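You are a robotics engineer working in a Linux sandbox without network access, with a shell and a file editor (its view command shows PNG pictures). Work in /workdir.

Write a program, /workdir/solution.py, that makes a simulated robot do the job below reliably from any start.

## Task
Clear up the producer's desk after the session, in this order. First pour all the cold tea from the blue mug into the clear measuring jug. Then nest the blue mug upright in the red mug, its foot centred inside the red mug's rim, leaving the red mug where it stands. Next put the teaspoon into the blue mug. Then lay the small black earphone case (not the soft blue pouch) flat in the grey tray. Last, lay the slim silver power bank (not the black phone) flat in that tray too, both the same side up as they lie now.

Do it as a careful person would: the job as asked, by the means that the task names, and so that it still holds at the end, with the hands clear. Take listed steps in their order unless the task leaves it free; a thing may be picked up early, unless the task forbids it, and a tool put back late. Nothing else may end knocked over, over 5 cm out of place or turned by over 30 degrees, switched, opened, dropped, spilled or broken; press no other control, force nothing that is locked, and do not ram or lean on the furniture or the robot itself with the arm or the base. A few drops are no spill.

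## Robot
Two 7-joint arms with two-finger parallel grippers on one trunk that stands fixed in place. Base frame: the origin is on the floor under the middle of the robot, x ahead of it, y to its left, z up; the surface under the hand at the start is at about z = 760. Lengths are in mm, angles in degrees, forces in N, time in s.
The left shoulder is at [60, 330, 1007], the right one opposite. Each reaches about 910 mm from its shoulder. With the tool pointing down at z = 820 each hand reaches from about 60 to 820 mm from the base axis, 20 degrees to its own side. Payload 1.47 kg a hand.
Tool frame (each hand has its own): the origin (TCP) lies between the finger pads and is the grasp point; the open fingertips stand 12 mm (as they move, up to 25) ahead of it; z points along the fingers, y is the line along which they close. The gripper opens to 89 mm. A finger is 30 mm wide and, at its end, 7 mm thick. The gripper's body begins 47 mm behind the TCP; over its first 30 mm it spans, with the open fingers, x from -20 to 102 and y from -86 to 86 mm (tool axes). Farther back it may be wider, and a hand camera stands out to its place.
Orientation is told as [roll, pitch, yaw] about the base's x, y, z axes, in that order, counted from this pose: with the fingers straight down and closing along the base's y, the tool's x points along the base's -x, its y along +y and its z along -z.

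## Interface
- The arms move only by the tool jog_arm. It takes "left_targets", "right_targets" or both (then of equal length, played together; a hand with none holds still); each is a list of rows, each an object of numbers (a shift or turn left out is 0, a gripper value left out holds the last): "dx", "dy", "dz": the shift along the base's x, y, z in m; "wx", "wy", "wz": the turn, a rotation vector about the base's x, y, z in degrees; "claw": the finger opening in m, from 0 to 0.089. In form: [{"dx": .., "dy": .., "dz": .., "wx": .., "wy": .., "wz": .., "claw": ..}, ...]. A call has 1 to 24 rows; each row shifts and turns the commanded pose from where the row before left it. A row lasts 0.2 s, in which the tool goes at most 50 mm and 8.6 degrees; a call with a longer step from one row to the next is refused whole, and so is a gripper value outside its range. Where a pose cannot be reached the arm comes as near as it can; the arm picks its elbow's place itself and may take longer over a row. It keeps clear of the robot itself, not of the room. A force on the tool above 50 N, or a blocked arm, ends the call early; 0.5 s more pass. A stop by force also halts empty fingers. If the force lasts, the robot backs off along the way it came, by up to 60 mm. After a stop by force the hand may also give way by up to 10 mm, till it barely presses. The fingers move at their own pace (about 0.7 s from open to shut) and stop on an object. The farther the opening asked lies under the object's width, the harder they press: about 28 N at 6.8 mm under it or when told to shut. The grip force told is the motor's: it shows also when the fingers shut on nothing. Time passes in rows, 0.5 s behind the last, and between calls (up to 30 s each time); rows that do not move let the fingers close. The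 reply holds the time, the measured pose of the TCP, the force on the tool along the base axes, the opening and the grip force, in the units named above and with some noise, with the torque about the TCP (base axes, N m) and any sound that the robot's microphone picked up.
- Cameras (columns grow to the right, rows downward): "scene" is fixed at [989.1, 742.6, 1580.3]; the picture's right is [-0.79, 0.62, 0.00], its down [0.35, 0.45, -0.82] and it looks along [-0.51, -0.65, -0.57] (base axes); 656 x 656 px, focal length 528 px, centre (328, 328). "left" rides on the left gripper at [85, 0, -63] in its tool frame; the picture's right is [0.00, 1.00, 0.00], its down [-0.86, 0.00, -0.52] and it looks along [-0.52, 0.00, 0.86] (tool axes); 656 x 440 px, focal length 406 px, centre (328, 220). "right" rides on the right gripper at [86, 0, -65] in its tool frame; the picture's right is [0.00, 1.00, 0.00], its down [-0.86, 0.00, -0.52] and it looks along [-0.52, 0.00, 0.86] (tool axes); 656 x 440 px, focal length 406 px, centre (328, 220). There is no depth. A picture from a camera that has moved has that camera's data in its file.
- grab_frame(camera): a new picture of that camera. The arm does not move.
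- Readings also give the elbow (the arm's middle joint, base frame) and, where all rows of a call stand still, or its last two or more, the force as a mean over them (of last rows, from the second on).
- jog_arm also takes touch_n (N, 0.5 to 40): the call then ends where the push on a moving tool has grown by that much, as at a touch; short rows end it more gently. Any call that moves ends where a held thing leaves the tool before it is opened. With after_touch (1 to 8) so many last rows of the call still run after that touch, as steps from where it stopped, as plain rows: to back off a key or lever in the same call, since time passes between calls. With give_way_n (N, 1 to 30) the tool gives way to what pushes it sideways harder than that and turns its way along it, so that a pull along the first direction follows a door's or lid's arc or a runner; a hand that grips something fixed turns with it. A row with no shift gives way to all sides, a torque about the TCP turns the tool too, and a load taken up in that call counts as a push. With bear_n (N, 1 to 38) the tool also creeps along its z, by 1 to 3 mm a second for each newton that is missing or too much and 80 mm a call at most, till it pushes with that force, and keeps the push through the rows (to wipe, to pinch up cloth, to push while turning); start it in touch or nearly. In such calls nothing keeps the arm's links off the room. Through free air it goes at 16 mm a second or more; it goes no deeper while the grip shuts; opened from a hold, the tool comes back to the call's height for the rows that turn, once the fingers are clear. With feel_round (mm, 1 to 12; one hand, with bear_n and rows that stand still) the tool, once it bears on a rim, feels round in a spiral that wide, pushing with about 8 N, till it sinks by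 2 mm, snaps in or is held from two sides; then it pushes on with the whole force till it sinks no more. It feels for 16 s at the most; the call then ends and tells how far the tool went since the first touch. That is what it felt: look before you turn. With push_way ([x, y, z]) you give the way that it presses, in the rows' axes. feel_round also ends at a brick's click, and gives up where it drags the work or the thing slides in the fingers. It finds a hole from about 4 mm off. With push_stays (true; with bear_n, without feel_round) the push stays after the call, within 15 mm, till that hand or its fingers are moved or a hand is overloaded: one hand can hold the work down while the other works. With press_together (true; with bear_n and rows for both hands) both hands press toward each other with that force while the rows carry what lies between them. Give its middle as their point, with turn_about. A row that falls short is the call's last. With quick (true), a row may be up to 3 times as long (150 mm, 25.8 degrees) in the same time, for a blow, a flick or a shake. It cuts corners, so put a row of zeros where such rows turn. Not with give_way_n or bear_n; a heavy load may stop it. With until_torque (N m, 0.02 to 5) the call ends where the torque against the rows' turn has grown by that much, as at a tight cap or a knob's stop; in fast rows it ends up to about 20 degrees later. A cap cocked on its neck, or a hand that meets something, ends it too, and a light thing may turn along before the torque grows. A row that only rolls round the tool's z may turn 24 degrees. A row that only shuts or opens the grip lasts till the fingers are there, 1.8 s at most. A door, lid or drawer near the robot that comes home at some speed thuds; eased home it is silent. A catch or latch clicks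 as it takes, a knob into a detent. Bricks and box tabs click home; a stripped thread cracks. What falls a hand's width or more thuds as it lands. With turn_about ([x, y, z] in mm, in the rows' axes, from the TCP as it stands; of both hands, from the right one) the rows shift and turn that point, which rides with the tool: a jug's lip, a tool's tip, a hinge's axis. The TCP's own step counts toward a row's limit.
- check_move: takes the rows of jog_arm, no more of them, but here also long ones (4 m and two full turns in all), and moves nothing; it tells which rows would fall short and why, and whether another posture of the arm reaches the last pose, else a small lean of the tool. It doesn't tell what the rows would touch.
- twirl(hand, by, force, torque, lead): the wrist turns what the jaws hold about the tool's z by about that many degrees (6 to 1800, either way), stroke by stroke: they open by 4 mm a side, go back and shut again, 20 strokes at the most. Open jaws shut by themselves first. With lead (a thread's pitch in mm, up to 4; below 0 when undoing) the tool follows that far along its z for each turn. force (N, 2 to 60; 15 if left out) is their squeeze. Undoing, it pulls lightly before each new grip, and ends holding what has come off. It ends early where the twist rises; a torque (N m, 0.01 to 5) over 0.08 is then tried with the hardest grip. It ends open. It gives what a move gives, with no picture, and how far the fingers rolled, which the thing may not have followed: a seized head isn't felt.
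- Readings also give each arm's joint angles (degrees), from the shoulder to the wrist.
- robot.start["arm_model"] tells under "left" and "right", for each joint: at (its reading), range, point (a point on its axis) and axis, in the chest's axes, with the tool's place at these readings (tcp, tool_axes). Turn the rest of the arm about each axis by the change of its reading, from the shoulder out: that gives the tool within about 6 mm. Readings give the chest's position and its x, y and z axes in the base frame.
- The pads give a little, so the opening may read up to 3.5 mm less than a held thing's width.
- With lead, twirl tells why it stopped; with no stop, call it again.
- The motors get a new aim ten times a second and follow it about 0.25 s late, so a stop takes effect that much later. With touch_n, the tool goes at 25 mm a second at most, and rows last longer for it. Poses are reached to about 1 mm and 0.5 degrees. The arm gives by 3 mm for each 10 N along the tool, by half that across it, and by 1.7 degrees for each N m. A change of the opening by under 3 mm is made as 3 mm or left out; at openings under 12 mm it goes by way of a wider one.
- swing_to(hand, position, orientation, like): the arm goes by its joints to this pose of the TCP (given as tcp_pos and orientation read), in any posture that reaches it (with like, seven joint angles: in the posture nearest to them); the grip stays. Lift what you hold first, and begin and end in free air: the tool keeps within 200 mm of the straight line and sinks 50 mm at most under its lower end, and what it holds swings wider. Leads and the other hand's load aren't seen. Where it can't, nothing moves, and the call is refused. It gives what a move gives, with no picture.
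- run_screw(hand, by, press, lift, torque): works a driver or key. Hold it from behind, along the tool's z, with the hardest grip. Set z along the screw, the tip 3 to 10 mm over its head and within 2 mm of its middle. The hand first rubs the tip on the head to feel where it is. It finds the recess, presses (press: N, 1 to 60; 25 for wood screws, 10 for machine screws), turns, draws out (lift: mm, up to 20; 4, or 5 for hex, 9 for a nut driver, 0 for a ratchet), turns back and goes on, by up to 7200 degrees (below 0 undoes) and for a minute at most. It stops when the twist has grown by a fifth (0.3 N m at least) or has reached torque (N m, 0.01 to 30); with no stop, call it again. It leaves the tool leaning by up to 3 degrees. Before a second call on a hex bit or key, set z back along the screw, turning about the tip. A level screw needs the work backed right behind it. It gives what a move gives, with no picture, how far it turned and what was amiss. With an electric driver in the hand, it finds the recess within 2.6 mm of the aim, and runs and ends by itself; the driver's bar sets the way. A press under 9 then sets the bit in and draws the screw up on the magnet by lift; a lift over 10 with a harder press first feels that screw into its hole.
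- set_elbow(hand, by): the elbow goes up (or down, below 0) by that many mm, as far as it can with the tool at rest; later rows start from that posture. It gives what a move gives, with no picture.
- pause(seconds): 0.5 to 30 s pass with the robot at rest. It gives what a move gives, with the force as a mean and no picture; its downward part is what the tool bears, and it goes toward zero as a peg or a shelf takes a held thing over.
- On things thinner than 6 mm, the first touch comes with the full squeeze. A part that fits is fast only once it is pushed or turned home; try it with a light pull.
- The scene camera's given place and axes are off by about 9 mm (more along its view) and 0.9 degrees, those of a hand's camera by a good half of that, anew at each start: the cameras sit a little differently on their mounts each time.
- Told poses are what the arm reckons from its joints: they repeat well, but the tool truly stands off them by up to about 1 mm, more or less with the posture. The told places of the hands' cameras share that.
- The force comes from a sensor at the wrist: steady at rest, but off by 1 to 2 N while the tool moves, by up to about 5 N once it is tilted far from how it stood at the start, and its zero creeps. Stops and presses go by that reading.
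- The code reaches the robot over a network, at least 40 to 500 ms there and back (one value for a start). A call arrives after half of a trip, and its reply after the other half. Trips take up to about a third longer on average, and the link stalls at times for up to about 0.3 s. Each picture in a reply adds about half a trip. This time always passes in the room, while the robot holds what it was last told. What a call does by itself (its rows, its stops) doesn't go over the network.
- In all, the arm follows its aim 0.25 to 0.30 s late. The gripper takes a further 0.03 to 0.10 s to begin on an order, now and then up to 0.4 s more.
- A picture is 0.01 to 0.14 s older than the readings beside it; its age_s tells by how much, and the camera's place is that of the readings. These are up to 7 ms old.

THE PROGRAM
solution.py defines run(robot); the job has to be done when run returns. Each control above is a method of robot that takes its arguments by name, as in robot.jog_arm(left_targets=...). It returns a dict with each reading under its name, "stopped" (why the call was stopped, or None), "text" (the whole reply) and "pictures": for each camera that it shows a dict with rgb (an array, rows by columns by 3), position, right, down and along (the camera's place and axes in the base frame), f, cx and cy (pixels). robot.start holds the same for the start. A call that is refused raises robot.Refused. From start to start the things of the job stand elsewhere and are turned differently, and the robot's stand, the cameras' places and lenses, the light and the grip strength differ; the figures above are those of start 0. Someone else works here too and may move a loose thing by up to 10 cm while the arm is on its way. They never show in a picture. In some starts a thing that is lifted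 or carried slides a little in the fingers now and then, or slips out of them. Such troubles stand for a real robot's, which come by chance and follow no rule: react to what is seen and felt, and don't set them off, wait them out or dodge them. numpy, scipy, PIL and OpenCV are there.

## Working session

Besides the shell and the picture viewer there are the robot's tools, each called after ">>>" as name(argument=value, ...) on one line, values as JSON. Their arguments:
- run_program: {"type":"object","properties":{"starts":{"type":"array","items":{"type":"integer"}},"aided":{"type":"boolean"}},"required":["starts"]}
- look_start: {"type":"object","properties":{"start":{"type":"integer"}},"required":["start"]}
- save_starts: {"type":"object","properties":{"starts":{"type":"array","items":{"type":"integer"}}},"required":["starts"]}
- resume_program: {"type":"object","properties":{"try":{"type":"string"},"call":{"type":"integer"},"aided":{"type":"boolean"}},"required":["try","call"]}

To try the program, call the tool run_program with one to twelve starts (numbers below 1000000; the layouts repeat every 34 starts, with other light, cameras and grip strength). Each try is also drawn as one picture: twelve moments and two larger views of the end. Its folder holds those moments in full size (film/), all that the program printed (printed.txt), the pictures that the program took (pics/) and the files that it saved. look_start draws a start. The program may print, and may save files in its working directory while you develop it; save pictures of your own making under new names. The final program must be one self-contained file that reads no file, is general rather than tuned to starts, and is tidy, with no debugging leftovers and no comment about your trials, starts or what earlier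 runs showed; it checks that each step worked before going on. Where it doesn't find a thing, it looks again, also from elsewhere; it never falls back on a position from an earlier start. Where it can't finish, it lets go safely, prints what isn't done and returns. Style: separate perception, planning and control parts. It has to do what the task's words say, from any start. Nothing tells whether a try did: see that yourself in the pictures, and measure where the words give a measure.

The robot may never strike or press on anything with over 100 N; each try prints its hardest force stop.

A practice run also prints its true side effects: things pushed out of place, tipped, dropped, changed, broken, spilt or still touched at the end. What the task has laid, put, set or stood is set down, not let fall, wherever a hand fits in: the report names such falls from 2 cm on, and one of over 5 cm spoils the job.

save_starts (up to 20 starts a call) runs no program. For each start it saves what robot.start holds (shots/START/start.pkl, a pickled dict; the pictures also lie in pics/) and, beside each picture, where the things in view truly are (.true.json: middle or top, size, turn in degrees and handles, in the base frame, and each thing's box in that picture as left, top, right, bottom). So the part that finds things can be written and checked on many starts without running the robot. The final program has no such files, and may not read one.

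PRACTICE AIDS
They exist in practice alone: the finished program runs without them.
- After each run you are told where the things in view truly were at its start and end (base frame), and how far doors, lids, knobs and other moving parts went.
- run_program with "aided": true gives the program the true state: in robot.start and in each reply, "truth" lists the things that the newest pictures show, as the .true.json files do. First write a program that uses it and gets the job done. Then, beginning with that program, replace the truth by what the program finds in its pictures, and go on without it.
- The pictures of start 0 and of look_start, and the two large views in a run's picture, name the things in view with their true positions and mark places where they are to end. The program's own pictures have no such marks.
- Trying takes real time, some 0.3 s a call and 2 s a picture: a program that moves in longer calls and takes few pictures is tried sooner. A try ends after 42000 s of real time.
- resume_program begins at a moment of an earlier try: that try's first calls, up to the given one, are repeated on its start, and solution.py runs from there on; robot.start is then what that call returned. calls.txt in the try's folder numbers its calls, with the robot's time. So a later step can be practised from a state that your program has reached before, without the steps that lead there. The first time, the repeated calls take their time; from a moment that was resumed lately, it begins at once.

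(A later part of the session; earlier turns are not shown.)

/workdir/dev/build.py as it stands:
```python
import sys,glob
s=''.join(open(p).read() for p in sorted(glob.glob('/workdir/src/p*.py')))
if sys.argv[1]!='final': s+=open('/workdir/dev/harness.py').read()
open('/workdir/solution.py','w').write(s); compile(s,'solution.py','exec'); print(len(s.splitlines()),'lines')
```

```bash
cd /workdir && cat src/p5_control.py src/p6_job.py
```

```text
# ======================================================================================
# Control
# ======================================================================================

MOST_ROWS = 24
FINGERS_DOWN = np.diag([-1.0, 1.0, -1.0])


class Setback(Exception):
    """Something did not go as planned; a new attempt may mend it."""


class Slip(Setback):
    """A held thing has left the fingers at a pose."""

    def __init__(self, thing, pose):
        super().__init__(f"the {thing.name} left the fingers")
        self.thing, self.pose = thing, pose


@dataclass(frozen=True)
class Pace:
    """The longest shift and turn of a row, and the number of rows over which a move gathers speed."""
    move: float
    spin: float
    ramp: int


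BRISK = Pace(45.0, 8.0, 2)
CARRYING = Pace(32.0, 6.5, 3)
GENTLE = Pace(22.0, 5.0, 4)
POURING = Pace(8.0, 2.0, 2)


def row_between(start, end):
    move, spin = step_between(start, end)
    return dict(zip(("dx", "dy", "dz", "wx", "wy", "wz"), map(float, [*move / 1000, *spin])))


def eased_shares(length, ramp):
    """Shares of a way, `length` rows long at full pace, that start and end slowly."""
    count = 1
    while (speeds := np.minimum(np.minimum(np.arange(count), np.arange(count)[::-1]) + 1, ramp) / ramp).sum() < length:
        count += 1
    return np.cumsum(speeds) / speeds.sum()


def calls_along(poses, pace):
    """The way through the poses, as lists of rows that each fit into one call."""
    steps = [step_between(a, b) for a, b in zip(poses, poses[1:])]
    lengths = [max(np.linalg.norm(move) / pace.move, np.linalg.norm(spin) / pace.spin, 1e-6) for move, spin in steps]
    marks = np.concatenate([[0], np.cumsum(lengths)])
    count = int(marks[-1] // (MOST_ROWS - pace.ramp)) + 1
    last = poses[0]
    for call in range(count):
        rows = []
        for share in eased_shares(marks[-1] / count, pace.ramp):
            where = np.interp((call + share) * marks[-1] / count, marks, np.arange(len(poses)))
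            index = min(int(where), len(poses) - 2)
            pose = blend(poses[index], poses[index + 1], where - index)
            rows.append(row_between(last, pose))
            last = pose
        yield rows


class Arm:
    """One arm with its hand and camera."""

    def __init__(self, robot, side):
        self.robot, self.side, self.readings = robot, side, robot.start
        self.sign = 1 if side == "left" else -1
        self.mount = None           # the camera's true pose in its told frame
        self.grip = None

    def read(self, name):
        return np.array(self.readings[f"{self.side}_{name}"], float)

    @property
    def pose(self):
        pose = shift(self.read("tcp_pos"))
        pose[:3, :3] = Rotation.from_euler("xyz", self.read("orientation"), degrees=True).as_matrix() @ FINGERS_DOWN
        return pose

    @property
    def opening(self):
        return float(self.read("finger_gap"))

    @property
    def twist(self):
        """The wrist's twist, counted on past half a turn where the joints have gone that far."""
        joints = self.read("joint angles")
        wound = self.sign * (joints[6] + joints[4] * np.cos(np.radians(joints[5])))
        twist = twist_of(self.side, self.pose)
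        return twist if abs(twist) < 120 else wound + wrap(twist - wound)

    @property
    def balls(self):
        return self.grip.balls() if self.grip else hand_balls(self.opening)

    def holds(self, thing):
        return abs(self.opening - thing.grip_width) < 4.5 and self.read("finger_force") > 10

    def _note(self, readings):
        """Takes in a reply; returns why its call was stopped, if it was."""
        self.readings, stopped = readings, readings["stopped"]
        if self.grip and ("left the tool" in (stopped or "") or not self.holds(self.grip.thing)):
            grip, self.grip = self.grip, None
            raise Slip(grip.thing, self.pose @ grip.offset)
        return stopped

    def _jog(self, rows, **options):
        try:
            return self._note(self.robot.jog_arm(**{f"{self.side}_targets": rows}, **options))
        except self.robot.Refused as refusal:
            raise Setback(f"a move was refused: {refusal}") from refusal

    def move(self, *poses, pace=BRISK):
        """Goes through the poses in free air."""
        for rows in calls_along([self.pose, *poses], pace):
            if stopped := self._jog(rows):
                raise Setback(stopped)
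        move, spin = step_between(self.pose, poses[-1])
        if np.linalg.norm(move) > 8 or np.linalg.norm(spin) > 4:
            raise Setback(f"the {self.side} hand fell short")

    def align(self, pose):
        """Goes to a nearby pose, and takes up what the arm falls short by."""
        for _ in range(2):
            if np.linalg.norm(place_of(pose) - place_of(self.pose)) > 0.7:
                self.move(pose, pace=Pace(10.0, 2.0, 2))

    def feel(self, pose, step, force=3.0):
        """Goes straight toward a pose in rows of `step`; tells whether the hand touched something on the way."""
        for rows in calls_along([self.pose, pose], Pace(step, 1.0, 1)):
            if self._jog(rows, touch_n=force):
                return True
        return False

    def rest(self, seconds=0.5):
        self._note(self.robot.pause(seconds=seconds))

    def open(self, opening):
        self.grip = None
        self._jog([{"claw": opening / 1000}])

    def close_on(self, grip):
        """Takes hold with a firm but bounded squeeze; tells whether the thing is between the pads."""
        self._jog([{"claw": max(grip.thing.grip_width - 12, 0) / 1000}])
        self.rest()
        if self.holds(grip.thing):
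            self.grip = grip
        return self.grip is not None

    def reaches(self, poses):
        """Whether the arm, from where it stands, can go through the poses."""
        poses = [self.pose, *poses]
        rows = [row_between(a, b) for a, b in zip(poses, poses[1:])]
        try:
            return "fall short" not in self.robot.check_move(**{f"{self.side}_targets": rows[:MOST_ROWS]})["text"]
        except self.robot.Refused:
            return False

    def is_contorted(self):
        joints = self.read("joint angles")
        return abs(joints[2]) > 35 or abs(joints[4]) > 60

    def swing(self, pose):
        """Goes by the joints to a pose in free air, with the elbow up; tells whether it could."""
        orientation = Rotation.from_matrix(pose[:3, :3] @ FINGERS_DOWN).as_euler("xyz", degrees=True)
        like = [-self.sign * radial(self.side, pose), -20, 0, 110, 0, 60, self.sign * twist_of(self.side, pose)]
        try:
            return not self._note(self.robot.swing_to(hand=self.side, position=place_of(pose).tolist(),
                                                      orientation=orientation.tolist(), like=list(map(float, like))))
        except self.robot.Refused:
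            return False

    def look(self):
        self.rest()
        picture = self.robot.grab_frame(camera=self.side)["pictures"][self.side]
        return View(picture, self.mount, self.pose, self.opening, self.grip)


# ======================================================================================
# The job
# ======================================================================================

ATTEMPTS = 6
UNMOVED = 15.0                  # a thing seen within this of where it was expected has not been moved
UPRIGHT = 2.2                   # the most that the mug may lean as it is let go
SWUNG = 15.0                    # a mug that leans this far in the fingers is set down and taken anew
SURE = 0.5                      # the merit of a sighting that needs no second look


class Workplace:
    """The two arms, what is known about the desk, and the moves that all steps of the job share."""

    def __init__(self, robot):
        self.arms = {side: Arm(robot, side) for side in SHOULDERS}
        self.parks = {side: outlook(side, *spots[0]) for side, spots in FIRST_OUTLOOKS.items()}
        self.world = {}             # where each thing was last seen
        self.homes = {}             # where each thing was first taken from
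        self.covered = set()        # things that cannot be seen for another that stands on them
        self.tea_left = True
        self.has_poured = False
        self.setbacks = 0           # in the present step
        self.random = np.random.default_rng(0)

    # ------------------------------------------------------------ moving about

    def surroundings(self, arm):
        return {thing: pose for thing, pose in self.world.items() if not (arm.grip and thing is arm.grip.thing)}

    def pace(self, arm):
        if arm.grip is None:
            return BRISK
        return GENTLE if arm.grip.thing is BLUE and self.tea_left else CARRYING

    def travel(self, arm, pose, unsure=THINGS):
        """Takes the hand to a pose, over the things on the way."""
        self.park_others(arm)
        self.follow_route(arm, pose, unsure)

    def follow_route(self, arm, pose, unsure):
        way = route(self.surroundings(arm), arm.side, arm.pose, pose, arm.balls, arm.twist, bool(arm.grip), unsure)
        for leg in (way[:1], way[1:-1], way[-1:]):
            if not same_pose(arm.pose, leg[-1]):
                arm.move(*leg, pace=self.pace(arm))

    def park(self, arm):
        park = self.parks[arm.side]
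        if not same_pose(arm.pose, park):
            self.follow_route(arm, park, THINGS)
            if arm.is_contorted():
                arm.swing(park)

    def park_others(self, arm):
        for other in self.arms.values():
            if other is not arm:
                self.park(other)

    def choose(self, options, arm=None):
        """The cheapest option that the arm can follow; after setbacks, others get their chance."""
        ranked = sorted(cheapest(options), key=lambda option: option.cost + self.setbacks * self.random.uniform(0, 2))
        for option in ranked[:10]:
            mover = arm or self.arms[option.side]
            self.park_others(mover)
            if mover.reaches(itinerary(mover.side, mover.pose, mover.twist, option.poses)):
                return option
        raise Setback("no way is in reach")

    # ------------------------------------------------------------ keeping track of things

    def look(self, arm):
        """Takes a picture, and notes how a held mug now sits between the pads."""
        view = arm.look()
        if arm.grip and arm.grip.thing is BLUE and (mug := held_mug(view)) is not None:
            arm.grip = Grip(BLUE, inverse(view.hand) @ mug)
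            view = replace(view, grip=arm.grip)
        return view

    def look_from(self, arm, pose, unsure=THINGS):
        self.travel(arm, in_free_air(self.surroundings(arm), arm.side, pose, arm.balls), unsure)
        return self.look(arm)

    def views_of(self, thing, height, twists, arm=None, pitch=0.0):
        """Views from above the place of a thing, each taken only when it is asked for."""
        for twist in twists:
            top = top_of(thing, self.world[thing])
            looker = arm or self.arms[looking_side(top)]
            yield self.look_from(looker, view_from_above(looker.side, top, height, twist, pitch))

    def sight(self, view, thing):
        """Notes where a view shows a thing; returns how far that is from where it was, or None."""
        before = self.world[thing]
        if found := find(view, thing, before):
            self.world[thing] = found.pose
            return displacement(thing, before, found.pose)
        return None

    def is_in_place(self, view, thing):
        moved = self.sight(view, thing)
        if moved is None:
            raise Setback(f"the {thing.name} is not where it was expected")
        return moved < UNMOVED

    def take_stock(self, views):
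        for thing in THINGS:
            if (found := best_of(find(view, thing, None) for view in views)) and found.merit > SURE:
                self.world[thing] = found.pose

    def locate(self, thing):
        """Finds a thing near its last place, or else anywhere on the desk."""
        if thing in self.world:
            twists = np.roll((0, 60, -60), -self.setbacks)
            for view in self.views_of(thing, 380, twists):
                if self.sight(view, thing) is not None:
                    return self.note_bystanders(view, thing)
        for side, pose in outlooks_for(place_of(self.world.get(thing, self.parks["right"]))):
            if (found := find(self.look_from(self.arms[side], pose), thing, None)) and found.merit > SURE:
                self.world[thing] = found.pose
                return
        raise Setback(f"the {thing.name} is not to be seen")

    def note_bystanders(self, view, thing):
        for other, before in self.world.items():
            if other is not thing and other not in self.covered:
                if (found := find(view, other, before)) and found.merit > SURE:
                    self.world[other] = found.pose

    def approach(self, arm, target, planner, viewpoint):
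        """Carries the held thing to a sight of its target, following that if it has moved; returns the plan."""
        searches = [np.zeros(3), 70 * UP, *(90 * (1.5 * UP + heading(angle)) for angle in (180, 0, 90, 270))]
        misses = 0
        for _ in range(len(searches) + 3):
            plan = self.choose(planner(self.surroundings(arm), arm.side, arm.grip), arm)
            view = self.look_from(arm, shift(searches[misses]) @ viewpoint(plan.poses[0]), {target} - {BLUE})
            moved = self.sight(view, target)
            if moved is not None and moved < UNMOVED:
                return self.choose(planner(self.surroundings(arm), arm.side, arm.grip), arm)
            misses = misses + 1 if moved is None else 0
            if misses == len(searches):
                break
        raise Setback(f"the {target.name} is not to be seen")

    # ------------------------------------------------------------ taking and putting down

    def hover_over(self, thing, destinations):
        """Brings an open hand just above a thing, following that if it is moved; returns the plan."""
        height = hover_height(thing)
        for _ in range(3):
            plan = self.choose(pickups(self.world, SHOULDERS, thing, destinations))
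            arm = self.arms[plan.side]
            arm.open(APPROACH_OPENING[thing])
            above = raised(plan.grip.hand_for(self.world[thing]), height + 60)
            if self.is_in_place(self.look_from(arm, above), thing):
                arm.move(raised(plan.grip.hand_for(self.world[thing]), height), pace=CARRYING)
                if self.is_in_place(self.look(arm), thing):
                    return plan
                arm.move(within_reach(arm.side, raised(arm.pose, 60)), pace=CARRYING)
        raise Setback(f"the {thing.name} does not stay in its place")

    def take(self, thing, *destinations):
        self.locate(thing)
        plan = self.hover_over(thing, destinations)
        arm, place = self.arms[plan.side], self.world[thing]
        grasp = plan.grip.hand_for(place)
        arm.align(raised(grasp, hover_height(thing)))
        touched = arm.feel(raised(grasp, 6 if thing is SPOON else 0), 4.0)
        if touched and arm.pose[2, 3] > grasp[2, 3] + min(thing.height / 5, 6):
            raise Setback(f"the fingers met something above the {thing.name}")
        if thing is SPOON:
            arm.feel(raised(grasp, -6), 1.0)
            arm.move(raised(arm.pose, SPOON_TIPS))
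        if not arm.close_on(Grip(thing, inverse(raised(grasp, arm.pose[2, 3] - grasp[2, 3])) @ place)):
            raise Setback(f"the fingers missed the {thing.name}")
        self.homes.setdefault(thing, place)
        arm.move(raised(arm.pose, LIFT[thing]), pace=self.pace(arm))
        return arm

    def lower(self, arm, pose):
        """Lets the held thing down until it touches; it has to get about as low as the pose says."""
        arm.align(raised(pose, min(arm.pose[2, 3] - pose[2, 3], 60)))
        touched = arm.feel(raised(pose, 10), 4.0) or arm.feel(raised(pose, -12), 1.2)
        if not touched or arm.pose[2, 3] > pose[2, 3] + 18:
            raise Setback(f"the {arm.grip.thing.name} did not come to rest as expected")

    def let_go(self, arm):
        thing = arm.grip.thing
        self.world[thing] = arm.pose @ arm.grip.offset
        arm.open(RELEASE_OPENING[thing])
        arm.move(raised(arm.pose, hover_height(thing) + 10), pace=GENTLE)

    def put_back(self, arm):
        thing = arm.grip.thing
        if thing is BLUE:
            self.look(arm)
        pose = arm.grip.hand_for(self.homes[thing])
        self.travel(arm, raised(pose, LIFT[thing]), unsure=())
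        self.lower(arm, pose)
        self.let_go(arm)

    def note_setback(self, setback):
        print(f"Setback: {setback}")
        if isinstance(setback, Slip):
            self.world[setback.thing] = standing([*place_of(setback.pose)[:2], DESK], yaw_of(setback.pose))

    def clear_hand(self, arm):
        if arm.pose[2, 3] < DESK + 300:
            if arm.grip is None:
                arm.open(min(max(arm.opening, 30) + 12, FULL_OPENING))
            arm.move(within_reach(arm.side, raised(arm.pose, 70)), pace=GENTLE)
        if arm.grip:
            self.put_back(arm)
        self.park(arm)

    def recover(self):
        """Leaves both hands empty and parked."""
        for arm in sorted(self.arms.values(), key=lambda arm: arm.pose[2, 3]):
            for _ in range(3):
                try:
                    self.clear_hand(arm)
                    break
                except Setback as setback:
                    self.note_setback(setback)

    def attempt(self, step):
        """Does a step, anew after each setback; tells whether it got done."""
        for self.setbacks in range(ATTEMPTS):
            try:
                step()
                return True
            except Setback as setback:
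                self.note_setback(setback)
                self.recover()
        return False
```

```bash
cd /workdir && cat src/p7_steps.py dev/harness.py dev/plan_test.py dev/ed.py
```

```text
class Job(Workplace):
    """The steps of the job. Each one ends with a check, and raises a Setback unless it has worked."""

    # ------------------------------------------------------------ finding the things

    def prepare(self):
        views = {}
        for side, arm in self.arms.items():
            if not arm.swing(self.parks[side]):
                self.park(arm)
        for side, arm in self.arms.items():
            views[side] = [self.look_from(arm, outlook(side, x, y, twist + 15 * self.setbacks))
                           for x, y, twist in FIRST_OUTLOOKS[side]]
            self.calibrate(arm, views[side])
        self.take_stock(views["left"] + views["right"])
        for thing in THINGS:
            if thing not in self.world:
                self.locate(thing)
        for side, thing in (("left", TRAY), ("right", BLUE)):
            views[side] += self.views_of(thing, 210, (75, 0, -75), self.arms[side])
            if not self.calibrate(self.arms[side], views[side]):
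                raise Setback(f"the views of the {side} camera do not agree")
        self.take_stock(views["left"] + views["right"])

    @staticmethod
    def calibrate(arm, views):
        """Works out where the arm's camera sits, and corrects its views; tells whether it could."""
        mount = calibrated_mount(views)
        if mount is not None:
            arm.mount = mount
            views[:] = [replace(view, mount=mount) for view in views]
        return mount is not None

    # ------------------------------------------------------------ the tea and the mugs

    def pour(self, arm):
        flowing, steepest = np.searchsorted(POUR_ANGLES, 30), len(POUR_ANGLES)
        for _ in range(3):
            plan = self.approach(arm, JUG, pours, lambda hand: aimed(hand, top_of(JUG, self.world[JUG]), 300, 16))
            self.travel(arm, plan.poses[0], unsure=())
            if (self.sight(self.look(arm), JUG) or 0.0) > UNMOVED:
                continue
            arm.move(*plan.poses[1:flowing + 1], pace=Pace(12.0, 3.0, 3))
            arm.move(*plan.poses[flowing + 1:steepest], pace=POURING)
            arm.rest(3.0)
            arm.move(*plan.poses[steepest:], pace=GENTLE)
            self.has_poured = True
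            if self.is_empty(arm):
                return
        raise Setback("there is still tea in the blue mug")

    def is_empty(self, arm):
        view = self.look(arm)
        mug = view.hand @ arm.grip.offset
        if lean_of(mug) > SWUNG:
            raise Setback("the blue mug has swung in the fingers")
        self.tea_left = has_tea(view, mug)
        return not self.tea_left

    def seat(self, arm, side):
        """Feels for the place where the mug's foot sinks into the rim; tells whether it is upright there."""
        seat = upright_hand(arm.grip, top_of(RED, self.world[RED]) - NEST_DEPTH * UP, side)

        def depth_at(across, along):
            spot = shift(across * heading(side + 90) + along * heading(side)) @ seat
            if arm.pose[2, 3] < spot[2, 3] + 8:
                arm.move(raised(arm.pose, spot[2, 3] + 8 - arm.pose[2, 3]), pace=GENTLE)
            arm.align(raised(spot, 8))
            if not arm.feel(raised(spot, -8), 0.8, force=2.5):
                raise Setback("the blue mug did not meet the red one")
            return -arm.pose[2, 3]

        on_rim = depth_at(8, 0)
        probes = [(0, 0), *(radius * heading(angle)[:2] for radius in (2.5, 4.5) for angle in range(0, 360, 60))]
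        for probe in probes:
            sunk = depth_at(*probe) > on_rim + 0.6 * NEST_DEPTH
            self.look(arm)
            if lean_of(arm.pose @ arm.grip.offset) > UPRIGHT:
                return False
            if sunk:
                return True
        return False

    def nest(self, arm):
        for _ in range(3):
            plan = self.approach(arm, RED, nestings, lambda hand: aimed(hand, top_of(RED, self.world[RED]), 250, 18))
            self.travel(arm, plan.poses[0], unsure=())
            self.look(arm)
            if self.seat(arm, side_of(plan.poses[0])):
                return self.let_go(arm)
            arm.move(raised(arm.pose, 25), pace=GENTLE)
        raise Setback("the blue mug's foot does not sink into the red mug")

    def is_nested(self, views):
        for view in views:
            if (mug := nested_mug(view, self.world[RED], yaw_of(self.world[BLUE]))) is not None:
                return lean_of(mug) < 1.5 * UPRIGHT and level_distance(mug, self.world[RED]) < 8
        return False

    def move_mug(self):
        arm = self.take(BLUE, *([pours, nestings] if self.tea_left else [nestings]))
        if self.tea_left and not (self.has_poured and self.is_empty(arm)):
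            self.pour(arm)
        self.nest(arm)
        if not self.is_nested(self.views_of(BLUE, 190, (0, 60, -60), arm)):
            raise Setback("the blue mug does not stand upright in the red one")
        self.covered.add(RED)

    # ------------------------------------------------------------ the teaspoon

    def spoon_is_in_mug(self, arm=None):
        return any(self.sight(view, BLUE) is not None and spoon_shows_in(view, self.world[BLUE])
                   for view in self.views_of(BLUE, 240, (0, 60, -60), arm, pitch=8))

    def stow_spoon(self):
        if self.setbacks and level_distance(self.world[SPOON], self.world[BLUE]) < 100 and self.spoon_is_in_mug():
            return
        arm = self.take(SPOON, spoon_drops)
        plan = self.approach(arm, BLUE, spoon_drops,
                             lambda _: view_from_above(arm.side, top_of(BLUE, self.world[BLUE]), 200, pitch=12))
        self.travel(arm, plan.poses[0], unsure=())
        if arm.feel(plan.poses[1], 4.0):
            raise Setback("the teaspoon met the rim")
        self.lower(arm, plan.poses[-1])
        self.world[SPOON] = standing(top_of(BLUE, self.world[BLUE]) + 35 * UP, 0.0)
        arm.open(RELEASE_OPENING[SPOON])
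        arm.move(arm.pose @ shift(-50 * UP), pace=GENTLE)
        if not self.spoon_is_in_mug(arm):
            raise Setback("the teaspoon is not to be seen in the blue mug")
        self.covered.add(SPOON)

    # ------------------------------------------------------------ the case and the power bank

    def lie_in_tray(self, things, arm=None):
        """Whether the things are seen lying flat on the tray's floor."""
        missing = list(things)
        for view in self.views_of(TRAY, 260, (0, 60, -60), arm):
            if self.sight(view, TRAY) is not None:
                missing = [thing for thing in missing if self.sight(view, thing) is None
                           or not is_in_tray(thing, self.world[thing], self.world[TRAY])]
            if not missing:
                return True
        return False

    def stow(self, thing):
        if self.setbacks and level_distance(self.world[thing], self.world[TRAY]) < 150 and self.lie_in_tray([thing]):
            return
        arm = self.take(thing, tray_slots)
        plan = self.approach(arm, TRAY, tray_slots, lambda hand: aimed(hand, tray_end(self.world[TRAY], hand), 180, 17))
        self.travel(arm, plan.poses[0], unsure=())
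        self.lower(arm, plan.poses[-1])
        self.let_go(arm)
        if not self.lie_in_tray([thing], arm):
            raise Setback(f"the {thing.name} does not lie flat in the tray")

    # ------------------------------------------------------------ the end

    def inspect(self):
        if not self.lie_in_tray([CASE, BANK]):
            raise Setback("the earphone case and the power bank do not both lie in the tray")
        if not self.spoon_is_in_mug():
            raise Setback("the teaspoon is not to be seen in the nested mugs")
        self.recover()


def run(robot):
    job = Job(robot)
    steps = [("finding the things", job.prepare),
             ("pouring the tea and nesting the mugs", job.move_mug),
             ("putting the teaspoon into the blue mug", job.stow_spoon),
             ("laying the earphone case in the tray", lambda: job.stow(CASE)),
             ("laying the power bank in the tray", lambda: job.stow(BANK)),
             ("seeing that all still holds", job.inspect)]
    for index, (_, step) in enumerate(steps):
        if not job.attempt(step):
            print("Not done: " + "; ".join(name for name, _ in steps[index:]))
            return
    print("The desk is cleared.")


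# ---------------- practice harness
import pickle, time as _time, traceback
LOG = []; STATE = dict(truth=[], calls=0, known={}, err={})
NAMES = {'measuring jug': (JUG, 13.5, 0), 'teaspoon': (SPOON, 0, 0), 'earphone case': (CASE, 0, 90), 'slim power bank': (BANK, 0, 90), 'drive tray': (TRAY, 0, 0)}
def true_poses(truth):
    out = {}; mugs = []
    for t in truth or []:
        if 'centre' not in t:
            if t['name'] == 'drive tray' and TRAY not in out: out[TRAY] = (standing([*t['top'][:2], DESK], t['yaw']), 0)
            continue
        c = np.array(t['centre'], float)
        if t['name'] == 'mug':
            p = c - 19 * heading(t['yaw']); p[2] = c[2] - 47.3; mugs.append((standing(p, t['yaw']), t['tilt']))
        elif t['name'] in NAMES:
            th, off, dy = NAMES[t['name']]; p = c - off * heading(t['yaw']); p[2] = c[2] - th.height / 2
            out[th] = (standing(p, t['yaw'] + dy), t['tilt'])
    K = STATE['known']
    if len(mugs) == 2: out[BLUE], out[RED] = mugs
    elif len(mugs) == 1 and RED in K:
        out[RED if np.linalg.norm(place_of(mugs[0][0]) - place_of(K[RED][0])) < 3 else BLUE] = mugs[0]
    for th, (p, tl) in out.items():
        if p[2, 3] < DESK + 1.2: p[2, 3] = DESK
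    return out
class Spy:
    def __init__(s, robot): s._r = robot; s.start = robot.start; s.Refused = robot.Refused; s.job = None; s.last = robot.start; s.note(robot.start, 'start')
    def note(s, r, name):
        T = true_poses(r.get('truth')); K = STATE['known']
        for th, (p, tl) in T.items():
            held = s.job and any(a.grip and a.grip.thing is th for a in s.job.arms.values())
            if th in K and not held and not K[th][2] and np.linalg.norm(place_of(p) - place_of(K[th][0])) > 3 and not (th is SPOON and p[2, 3] > 850):
                print('  TRUTH moved', th.name, np.round(place_of(K[th][0])), '->', np.round(place_of(p)), 'tilt', tl, 'call', STATE['calls'], name)
            K[th] = (p, tl, held)
        STATE['truth'] = r.get('truth'); STATE['T'] = T
    def __getattr__(s, name):
        f = getattr(s._r, name)
        def g(**kw):
            STATE['calls'] += 1
            r = f(**kw); s.note(r, name)
            if name not in ('grab_frame', 'check_move'): s.last = r
            e = dict(n=STATE['calls'], name=name, kw=kw, r={k: v for k, v in r.items() if k != 'pictures'}, stack=[x.name for x in traceback.extract_stack()[:-1] if x.name in STACK])
            if name == 'grab_frame':
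                side = kw['camera']; a = s.job.arms[side]
                e.update(side=side, pic={k: v for k, v in r['pictures'][side].items() if k != 'rgb'}, hand=a.pose, opening=a.opening, mount=a.mount,
                         grip=a.grip and (a.grip.thing.name, a.grip.offset.copy()), world={t.name: p.copy() for t, p in s.job.world.items()},
                         true={t.name: v for t, v in STATE['T'].items()}, known={t.name: v[:2] for t, v in STATE['known'].items()}, finds=[])
                STATE['e'] = e
            if name == 'check_move' and 'short' in r['text']: STATE['short'] = STATE.get('short', 0) + 1
            if r.get('stopped') and 'as much as' not in r['stopped']: print('  stop', STATE['calls'], r['stopped'][:110])
            LOG.append(e); return r
        return g
STACK = {'locate', 'calibrate', 'take', 'approach', 'pour', 'nest', 'seat', 'is_nested', 'spoon_is_in_mug', 'lie_in_tray', 'stow_spoon', 'stow', 'hover_over', 'move_mug', 'prepare', 'inspect', 'recover', 'lower'}
def _spy(name, tell):
    f = globals()[name]
    def g(*a):
        r = f(*a); tell(r, *a); return r
    globals()[name] = g
def _note(what, r): STATE['e']['finds'].append((what, r))
def _found(r, view, thing, before):
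    who = [x.name for x in traceback.extract_stack()]
    if 'take_stock' in who: return
    _note(thing.name, r and (r.merit, r.pose))
    if r is None and 'sight' in who and STATE['e']['stack'][-1] != 'pour': print('  miss', thing.name, STATE['calls'], STATE['e']['stack'][-1])
    if r and thing in STATE['T'] and ('sight' in who or r.merit > SURE):
        d = level_distance(r.pose, STATE['T'][thing][0])
        if d > 5: print('  off', thing.name, round(d, 1), 'merit %.2f' % r.merit, STATE['calls'], STATE['e']['stack'][-1])
def _mug(what):
    def tell(r, view, *a):
        _note(what, r)
        if r is None: print('  miss', what, STATE['calls'], STATE['e']['stack'][-1])
        elif lean_of(r) > (1.8 if STATE['e']['stack'][-1] in ('seat', 'is_nested') else 5): print('  lean', what, round(lean_of(r), 1), 'true', STATE['T'].get(BLUE, (0, None))[1], STATE['calls'])
    return tell
_spy('find', _found); _spy('held_mug', _mug('held')); _spy('nested_mug', _mug('nested'))
_spy('calibrated_mount', lambda r, views: r is None and print('  no mount', STATE['calls'], len(views)))
_run, _Job = run, Job
def run(robot):
    spy = Spy(robot); t0 = _time.process_time()
    class J(_Job):
        def __init__(s, r): super().__init__(r); spy.job = s
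        def attempt(s, step):
            ok = super().attempt(step); STATE.setdefault('steps', []).append(STATE['calls']); return ok
        def take_stock(s, views):
            super().take_stock(views); K = STATE['known']
            bad = {t.name: round(level_distance(s.world[t], K[t][0])) if t in s.world else None for t in THINGS if t in K and (t not in s.world or level_distance(s.world[t], K[t][0]) > 8)}
            if bad: print('  stock', bad, STATE['calls'])
    globals()['Job'] = J
    try: _run(spy)
    finally:
        pickle.dump(LOG, open('log.pkl', 'wb')); print('  steps', STATE.get('steps'), 'tilts', [STATE['known'][t][1] for t in (BLUE, RED, CASE, BANK) if t in STATE['known']], 'short', STATE.get('short'), 'cpu %.0f' % (_time.process_time() - t0))
import sys,time; sys.path.insert(0,'dev')
for f in('p1_geometry','p2_things','p4_planning'): exec(open(f'src/{f}.py').read())
from layouts import layout
def world_of(s):
    o=layout(s); W={}
    for k,t,z,d in(('blue',BLUE,DESK,0),('red',RED,DESK,0),('jug',JUG,DESK,0),('spoon',SPOON,DESK,0),('case',CASE,SLEEVE,90),('bank',BANK,DESK,90),('tray',TRAY,DESK,0)):
        W[t]=standing([*o[k][:2],z],np.degrees(o[k][2])+d)
    return W
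tilt=lambda p:np.degrees(np.arctan2(-p[2,0]*-1,-p[2,2]))
def d(o,W,skip,balls):
    if not o: return 'NONE'
    n=len(o);o=o[0]; p=o.poses[1]; q=o.poses[-1]
    return '%s n%d c%.1f t%.0f tw%.0f d%.0f>tw%.0f d%.0f'%(o.side[0],n,o.cost,tilt(p),twist_of(o.side,p),stretch(o.side,p),twist_of(o.side,q),stretch(o.side,q))
if __name__=='__main__':
  for s in range(34):
    W=world_of(s); t0=time.time()
    a=pickups(W,['right','left'],BLUE,[pours,nestings]); r=[d(a,W,0,0)]
    W[BLUE]=a[0].poses[-1]@a[0].grip.offset
    a=pickups(W,['right','left'],SPOON,[spoon_drops]); r+=[d(a,W,0,0)]
    if a: W[SPOON]=a[0].poses[-1]@a[0].grip.offset
    a=pickups(W,['right','left'],CASE,[tray_slots]); r+=[d(a,W,0,0)]
    W[CASE]=a[0].poses[-1]@a[0].grip.offset
    a=pickups(W,['right','left'],BANK,[tray_slots]); r+=[d(a,W,0,0)]
    print(s,' | '.join(r),'%.1fs'%(time.time()-t0))
import glob
def sub(part, old, new, count=1):
    path=glob.glob(f'/workdir/src/{part}*.py')[0]; s=open(path).read(); assert old in s,(path,old); open(path,'w').write(s.replace(old,new,count))
def between(part, a, b, new):
    path=glob.glob(f'/workdir/src/{part}*.py')[0]; s=open(path).read(); i=s.index(a); j=s.index(b,i) if b else len(s); open(path,'w').write(s[:i]+new+s[j:])
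```

```bash
cd /workdir && export OMP_NUM_THREADS=1 OPENBLAS_NUM_THREADS=1 && time python dev/plan_test.py && python dev/build.py dev
```

```text
0 r n7 c1.2 t40 tw-71 d272>tw0 d476 | r n4 c7.8 t-15 tw80 d447>tw10 d458 | l n10 c2.0 t0 tw-1 d379>tw-54 d447 | l n10 c0.6 t0 tw-78 d536>tw-64 d392 1.4s
1 r n10 c1.3 t40 tw-71 d281>tw-0 d514 | r n2 c7.7 t-15 tw-19 d447>tw-10 d496 | l n10 c2.0 t0 tw-2 d287>tw-46 d512 | l n10 c2.7 t30 tw26 d589>tw-55 d379 1.1s
2 r n6 c1.2 t40 tw75 d274>tw0 d487 | r n4 c9.7 t-15 tw-8 d415>tw10 d470 | l n10 c2.0 t0 tw13 d313>tw-42 d478 | l n10 c5.6 t30 tw-70 d618>tw-50 d322 1.3s
3 r n9 c1.8 t40 tw-121 d379>tw0 d381 | r n2 c7.7 t-15 tw44 d384>tw10 d362 | l n10 c2.0 t0 tw-26 d343>tw-46 d512 | r n10 c0.6 t0 tw75 d535>tw49 d482 1.3s
4 r n10 c1.4 t40 tw-70 d308>tw0 d412 | r n4 c7.7 t-15 tw51 d333>tw10 d394 | l n10 c3.0 t0 tw50 d216>tw-50 d408 | l n10 c2.1 t15 tw-74 d587>tw-62 d318 1.8s
5 r n10 c1.1 t40 tw-49 d305>tw0 d277 | l n4 c7.8 t-15 tw-79 d532>tw10 d415 | l n10 c2.1 t0 tw60 d324>tw-54 d447 | l n10 c2.0 t30 tw-28 d573>tw-65 d350 1.4s
6 r n5 c1.5 t40 tw84 d277>tw-0 d357 | r n4 c7.7 t-15 tw0 d371>tw-10 d339 | l n10 c2.2 t0 tw-83 d280>tw-50 d408 | r n10 c0.5 t8 tw-7 d532>tw39 d491 1.2s
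7 r n10 c1.3 t40 tw55 d307>tw0 d475 | r n4 c7.7 t-15 tw-38 d459>tw10 d457 | l n10 c2.0 t0 tw25 d300>tw-57 d488 | l n10 c2.2 t22 tw-77 d583>tw-67 d406 1.3s
8 r n10 c1.1 t40 tw61 d316>tw0 d445 | r n2 c7.7 t-15 tw48 d308>tw10 d427 | l n10 c2.3 t0 tw-21 d238>tw-46 d512 | r n10 c1.0 t22 tw1 d545>tw50 d422 1.4s
9 r n8 c2.1 t40 tw28 d301>tw0 d451 | r n2 c7.8 t-15 tw-70 d352>tw10 d433 | l n10 c2.2 t0 tw84 d277>tw-53 d517 | l n10 c0.8 t15 tw17 d544>tw-62 d430 1.0s
10 r n10 c1.2 t40 tw-77 d325>tw0 d378 | r n4 c7.7 t-15 tw-14 d305>tw-10 d360 | l n10 c3.5 t0 tw5 d205>tw-42 d478 | r n10 c3.9 t15 tw-34 d533>tw45 d389 1.6s
11 r n10 c1.4 t40 tw-71 d266>tw0 d358 | r n4 c11.7 t-15 tw-43 d367>tw10 d340 | l n10 c2.1 t0 tw-70 d286>tw-50 d408 | l n10 c4.8 t30 tw-70 d605>tw-61 d288 1.2s
12 r n4 c1.2 t40 tw-76 d288>tw0 d390 | l n4 c8.0 t-15 tw-96 d481>tw-10 d462 | l n10 c2.2 t0 tw-78 d334>tw-54 d447 | r n10 c2.8 t15 tw25 d603>tw42 d502 1.2s
13 r n8 c4.4 t40 tw-67 d289>tw0 d387 | r n4 c10.5 t15 tw-12 d239>tw-110 d504 | l n10 c2.1 t0 tw53 d252>tw-50 d471 | r n10 c1.0 t15 tw-7 d561>tw65 d366 0.9s
14 r n8 c3.7 t40 tw59 d204>tw0 d511 | l n4 c8.6 t-15 tw-118 d407>tw10 d407 | l n10 c2.2 t0 tw49 d242>tw-50 d408 | r n10 c4.4 t8 tw86 d610>tw38 d482 1.2s
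15 r n10 c1.8 t40 tw-59 d274>tw-51 d264 | r n4 c8.7 t-15 tw67 d570>tw50 d253 | l n10 c2.3 t0 tw-86 d249>tw-46 d512 | r n10 c1.1 t22 tw-4 d554>tw50 d422 1.2s
16 r n6 c1.2 t40 tw70 d290>tw0 d488 | r n4 c9.0 t-15 tw91 d213>tw-10 d471 | l n10 c3.5 t22 tw-110 d230>tw-46 d378 | l n10 c0.6 t8 tw20 d458>tw-56 d354 1.3s
17 r n7 c1.2 t40 tw-75 d365>tw0 d538 | r n4 c8.6 t-15 tw127 d380>tw10 d520 | l n10 c2.1 t0 tw51 d354>tw-58 d419 | l n10 c6.8 t15 tw-82 d635>tw-70 d339 1.0s
18 r n8 c5.0 t40 tw-53 d253>tw0 d619 | l n4 c9.3 t-15 tw-146 d487>tw10 d528 | l n10 c2.0 t0 tw7 d452>tw-57 d488 | r n10 c3.3 t30 tw55 d601>tw46 d502 1.0s
19 r n10 c1.1 t40 tw-30 d264>tw0 d396 | r n2 c8.1 t-15 tw102 d394>tw-10 d378 | l n10 c2.1 t0 tw-57 d249>tw-49 d478 | r n10 c5.8 t45 tw51 d618>tw46 d409 1.4s
20 r n10 c1.1 t40 tw-27 d312>tw0 d397 | r n4 c8.1 t-15 tw104 d263>tw-10 d379 | l n10 c2.1 t0 tw-66 d309>tw-53 d511 | r n10 c5.6 t15 tw47 d607>tw66 d400 1.1s
21 r n10 c3.1 t40 tw72 d255>tw0 d369 | r n1 c12.9 t15 tw165 d401>tw-110 d487 | r n10 c2.9 t22 tw3 d559>tw50 d356 | r n10 c0.5 t0 tw18 d537>tw60 d353 1.6s
22 r n10 c2.4 t40 tw-60 d254>tw0 d454 | r n2 c10.2 t-15 tw-103 d377>tw-10 d436 | l n10 c2.5 t0 tw51 d230>tw-46 d512 | r n10 c0.5 t8 tw-33 d532>tw49 d458 1.5s
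23 r n5 c1.2 t40 tw-63 d273>tw0 d367 | r n4 c9.7 t-15 tw106 d205>tw-10 d349 | l n10 c2.0 t0 tw-31 d375>tw-42 d478 | r n10 c0.8 t0 tw97 d523>tw45 d445 1.3s
24 r n6 c3.1 t40 tw69 d290>tw0 d499 | l n4 c10.0 t-15 tw-119 d483>tw-10 d568 | l n10 c2.3 t0 tw-81 d244>tw-49 d478 | r n10 c0.7 t15 tw-30 d525>tw46 d469 0.9s
25 r n10 c1.8 t40 tw19 d322>tw0 d528 | r n4 c8.3 t-15 tw-114 d368>tw10 d510 | l n10 c2.2 t0 tw83 d353>tw-64 d502 | l n10 c1.8 t30 tw-5 d565>tw-56 d491 1.6s
26 r n10 c1.8 t40 tw36 d239>tw-0 d312 | r n4 c7.7 t-15 tw46 d353>tw-10 d294 | l n10 c2.1 t0 tw-52 d259>tw-55 d378 | r n10 c1.2 t22 tw24 d561>tw36 d483 0.9s
27 r n7 c2.9 t40 tw61 d259>tw0 d411 | r n4 c7.8 t-15 tw-77 d314>tw10 d393 | l n10 c2.0 t0 tw-19 d279>tw-50 d408 | l n10 c0.5 t0 tw63 d533>tw-61 d348 1.5s
28 r n10 c3.1 t40 tw63 d263>tw0 d360 | r n4 c7.8 t-15 tw77 d337>tw-10 d342 | l n10 c2.0 t0 tw-13 d382>tw-55 d378 | l n10 c4.6 t8 tw77 d613>tw-68 d327 1.5s
29 r n10 c1.4 t40 tw46 d244>tw0 d347 | l n4 c8.0 t-15 tw-96 d475>tw-10 d433 | l n10 c3.0 t15 tw-111 d238>tw-46 d396 | r n10 c7.7 t8 tw-62 d600>tw41 d444 1.6s
30 r n5 c1.3 t40 tw-82 d284>tw0 d344 | l n4 c7.7 t-15 tw-37 d447>tw10 d418 | l n10 c2.5 t0 tw60 d232>tw-50 d408 | l n10 c1.1 t22 tw14 d545>tw-62 d309 0.8s
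31 r n8 c1.1 t40 tw60 d303>tw-0 d472 | r n4 c7.8 t-15 tw79 d287>tw-10 d454 | l n10 c2.1 t0 tw44 d246>tw-46 d512 | r n10 c6.0 t0 tw47 d513>tw49 d482 1.6s
32 r n6 c4.1 t40 tw135 d375>tw0 d467 | r n2 c7.7 t-15 tw54 d458>tw-10 d449 | l n10 c2.2 t0 tw69 d246>tw-50 d408 | l n10 c0.5 t0 tw38 d493>tw-61 d348 1.3s
33 r n10 c3.0 t40 tw-33 d272>tw0 d502 | r n2 c10.5 t-15 tw168 d254>tw-10 d484 | l n10 c2.0 t0 tw-23 d402>tw-57 d482 | r n10 c1.9 t30 tw-14 d570>tw63 d410 1.5s
1845 lines
real	0m44.813s
user	0m44.149s
sys	0m0.070s
```

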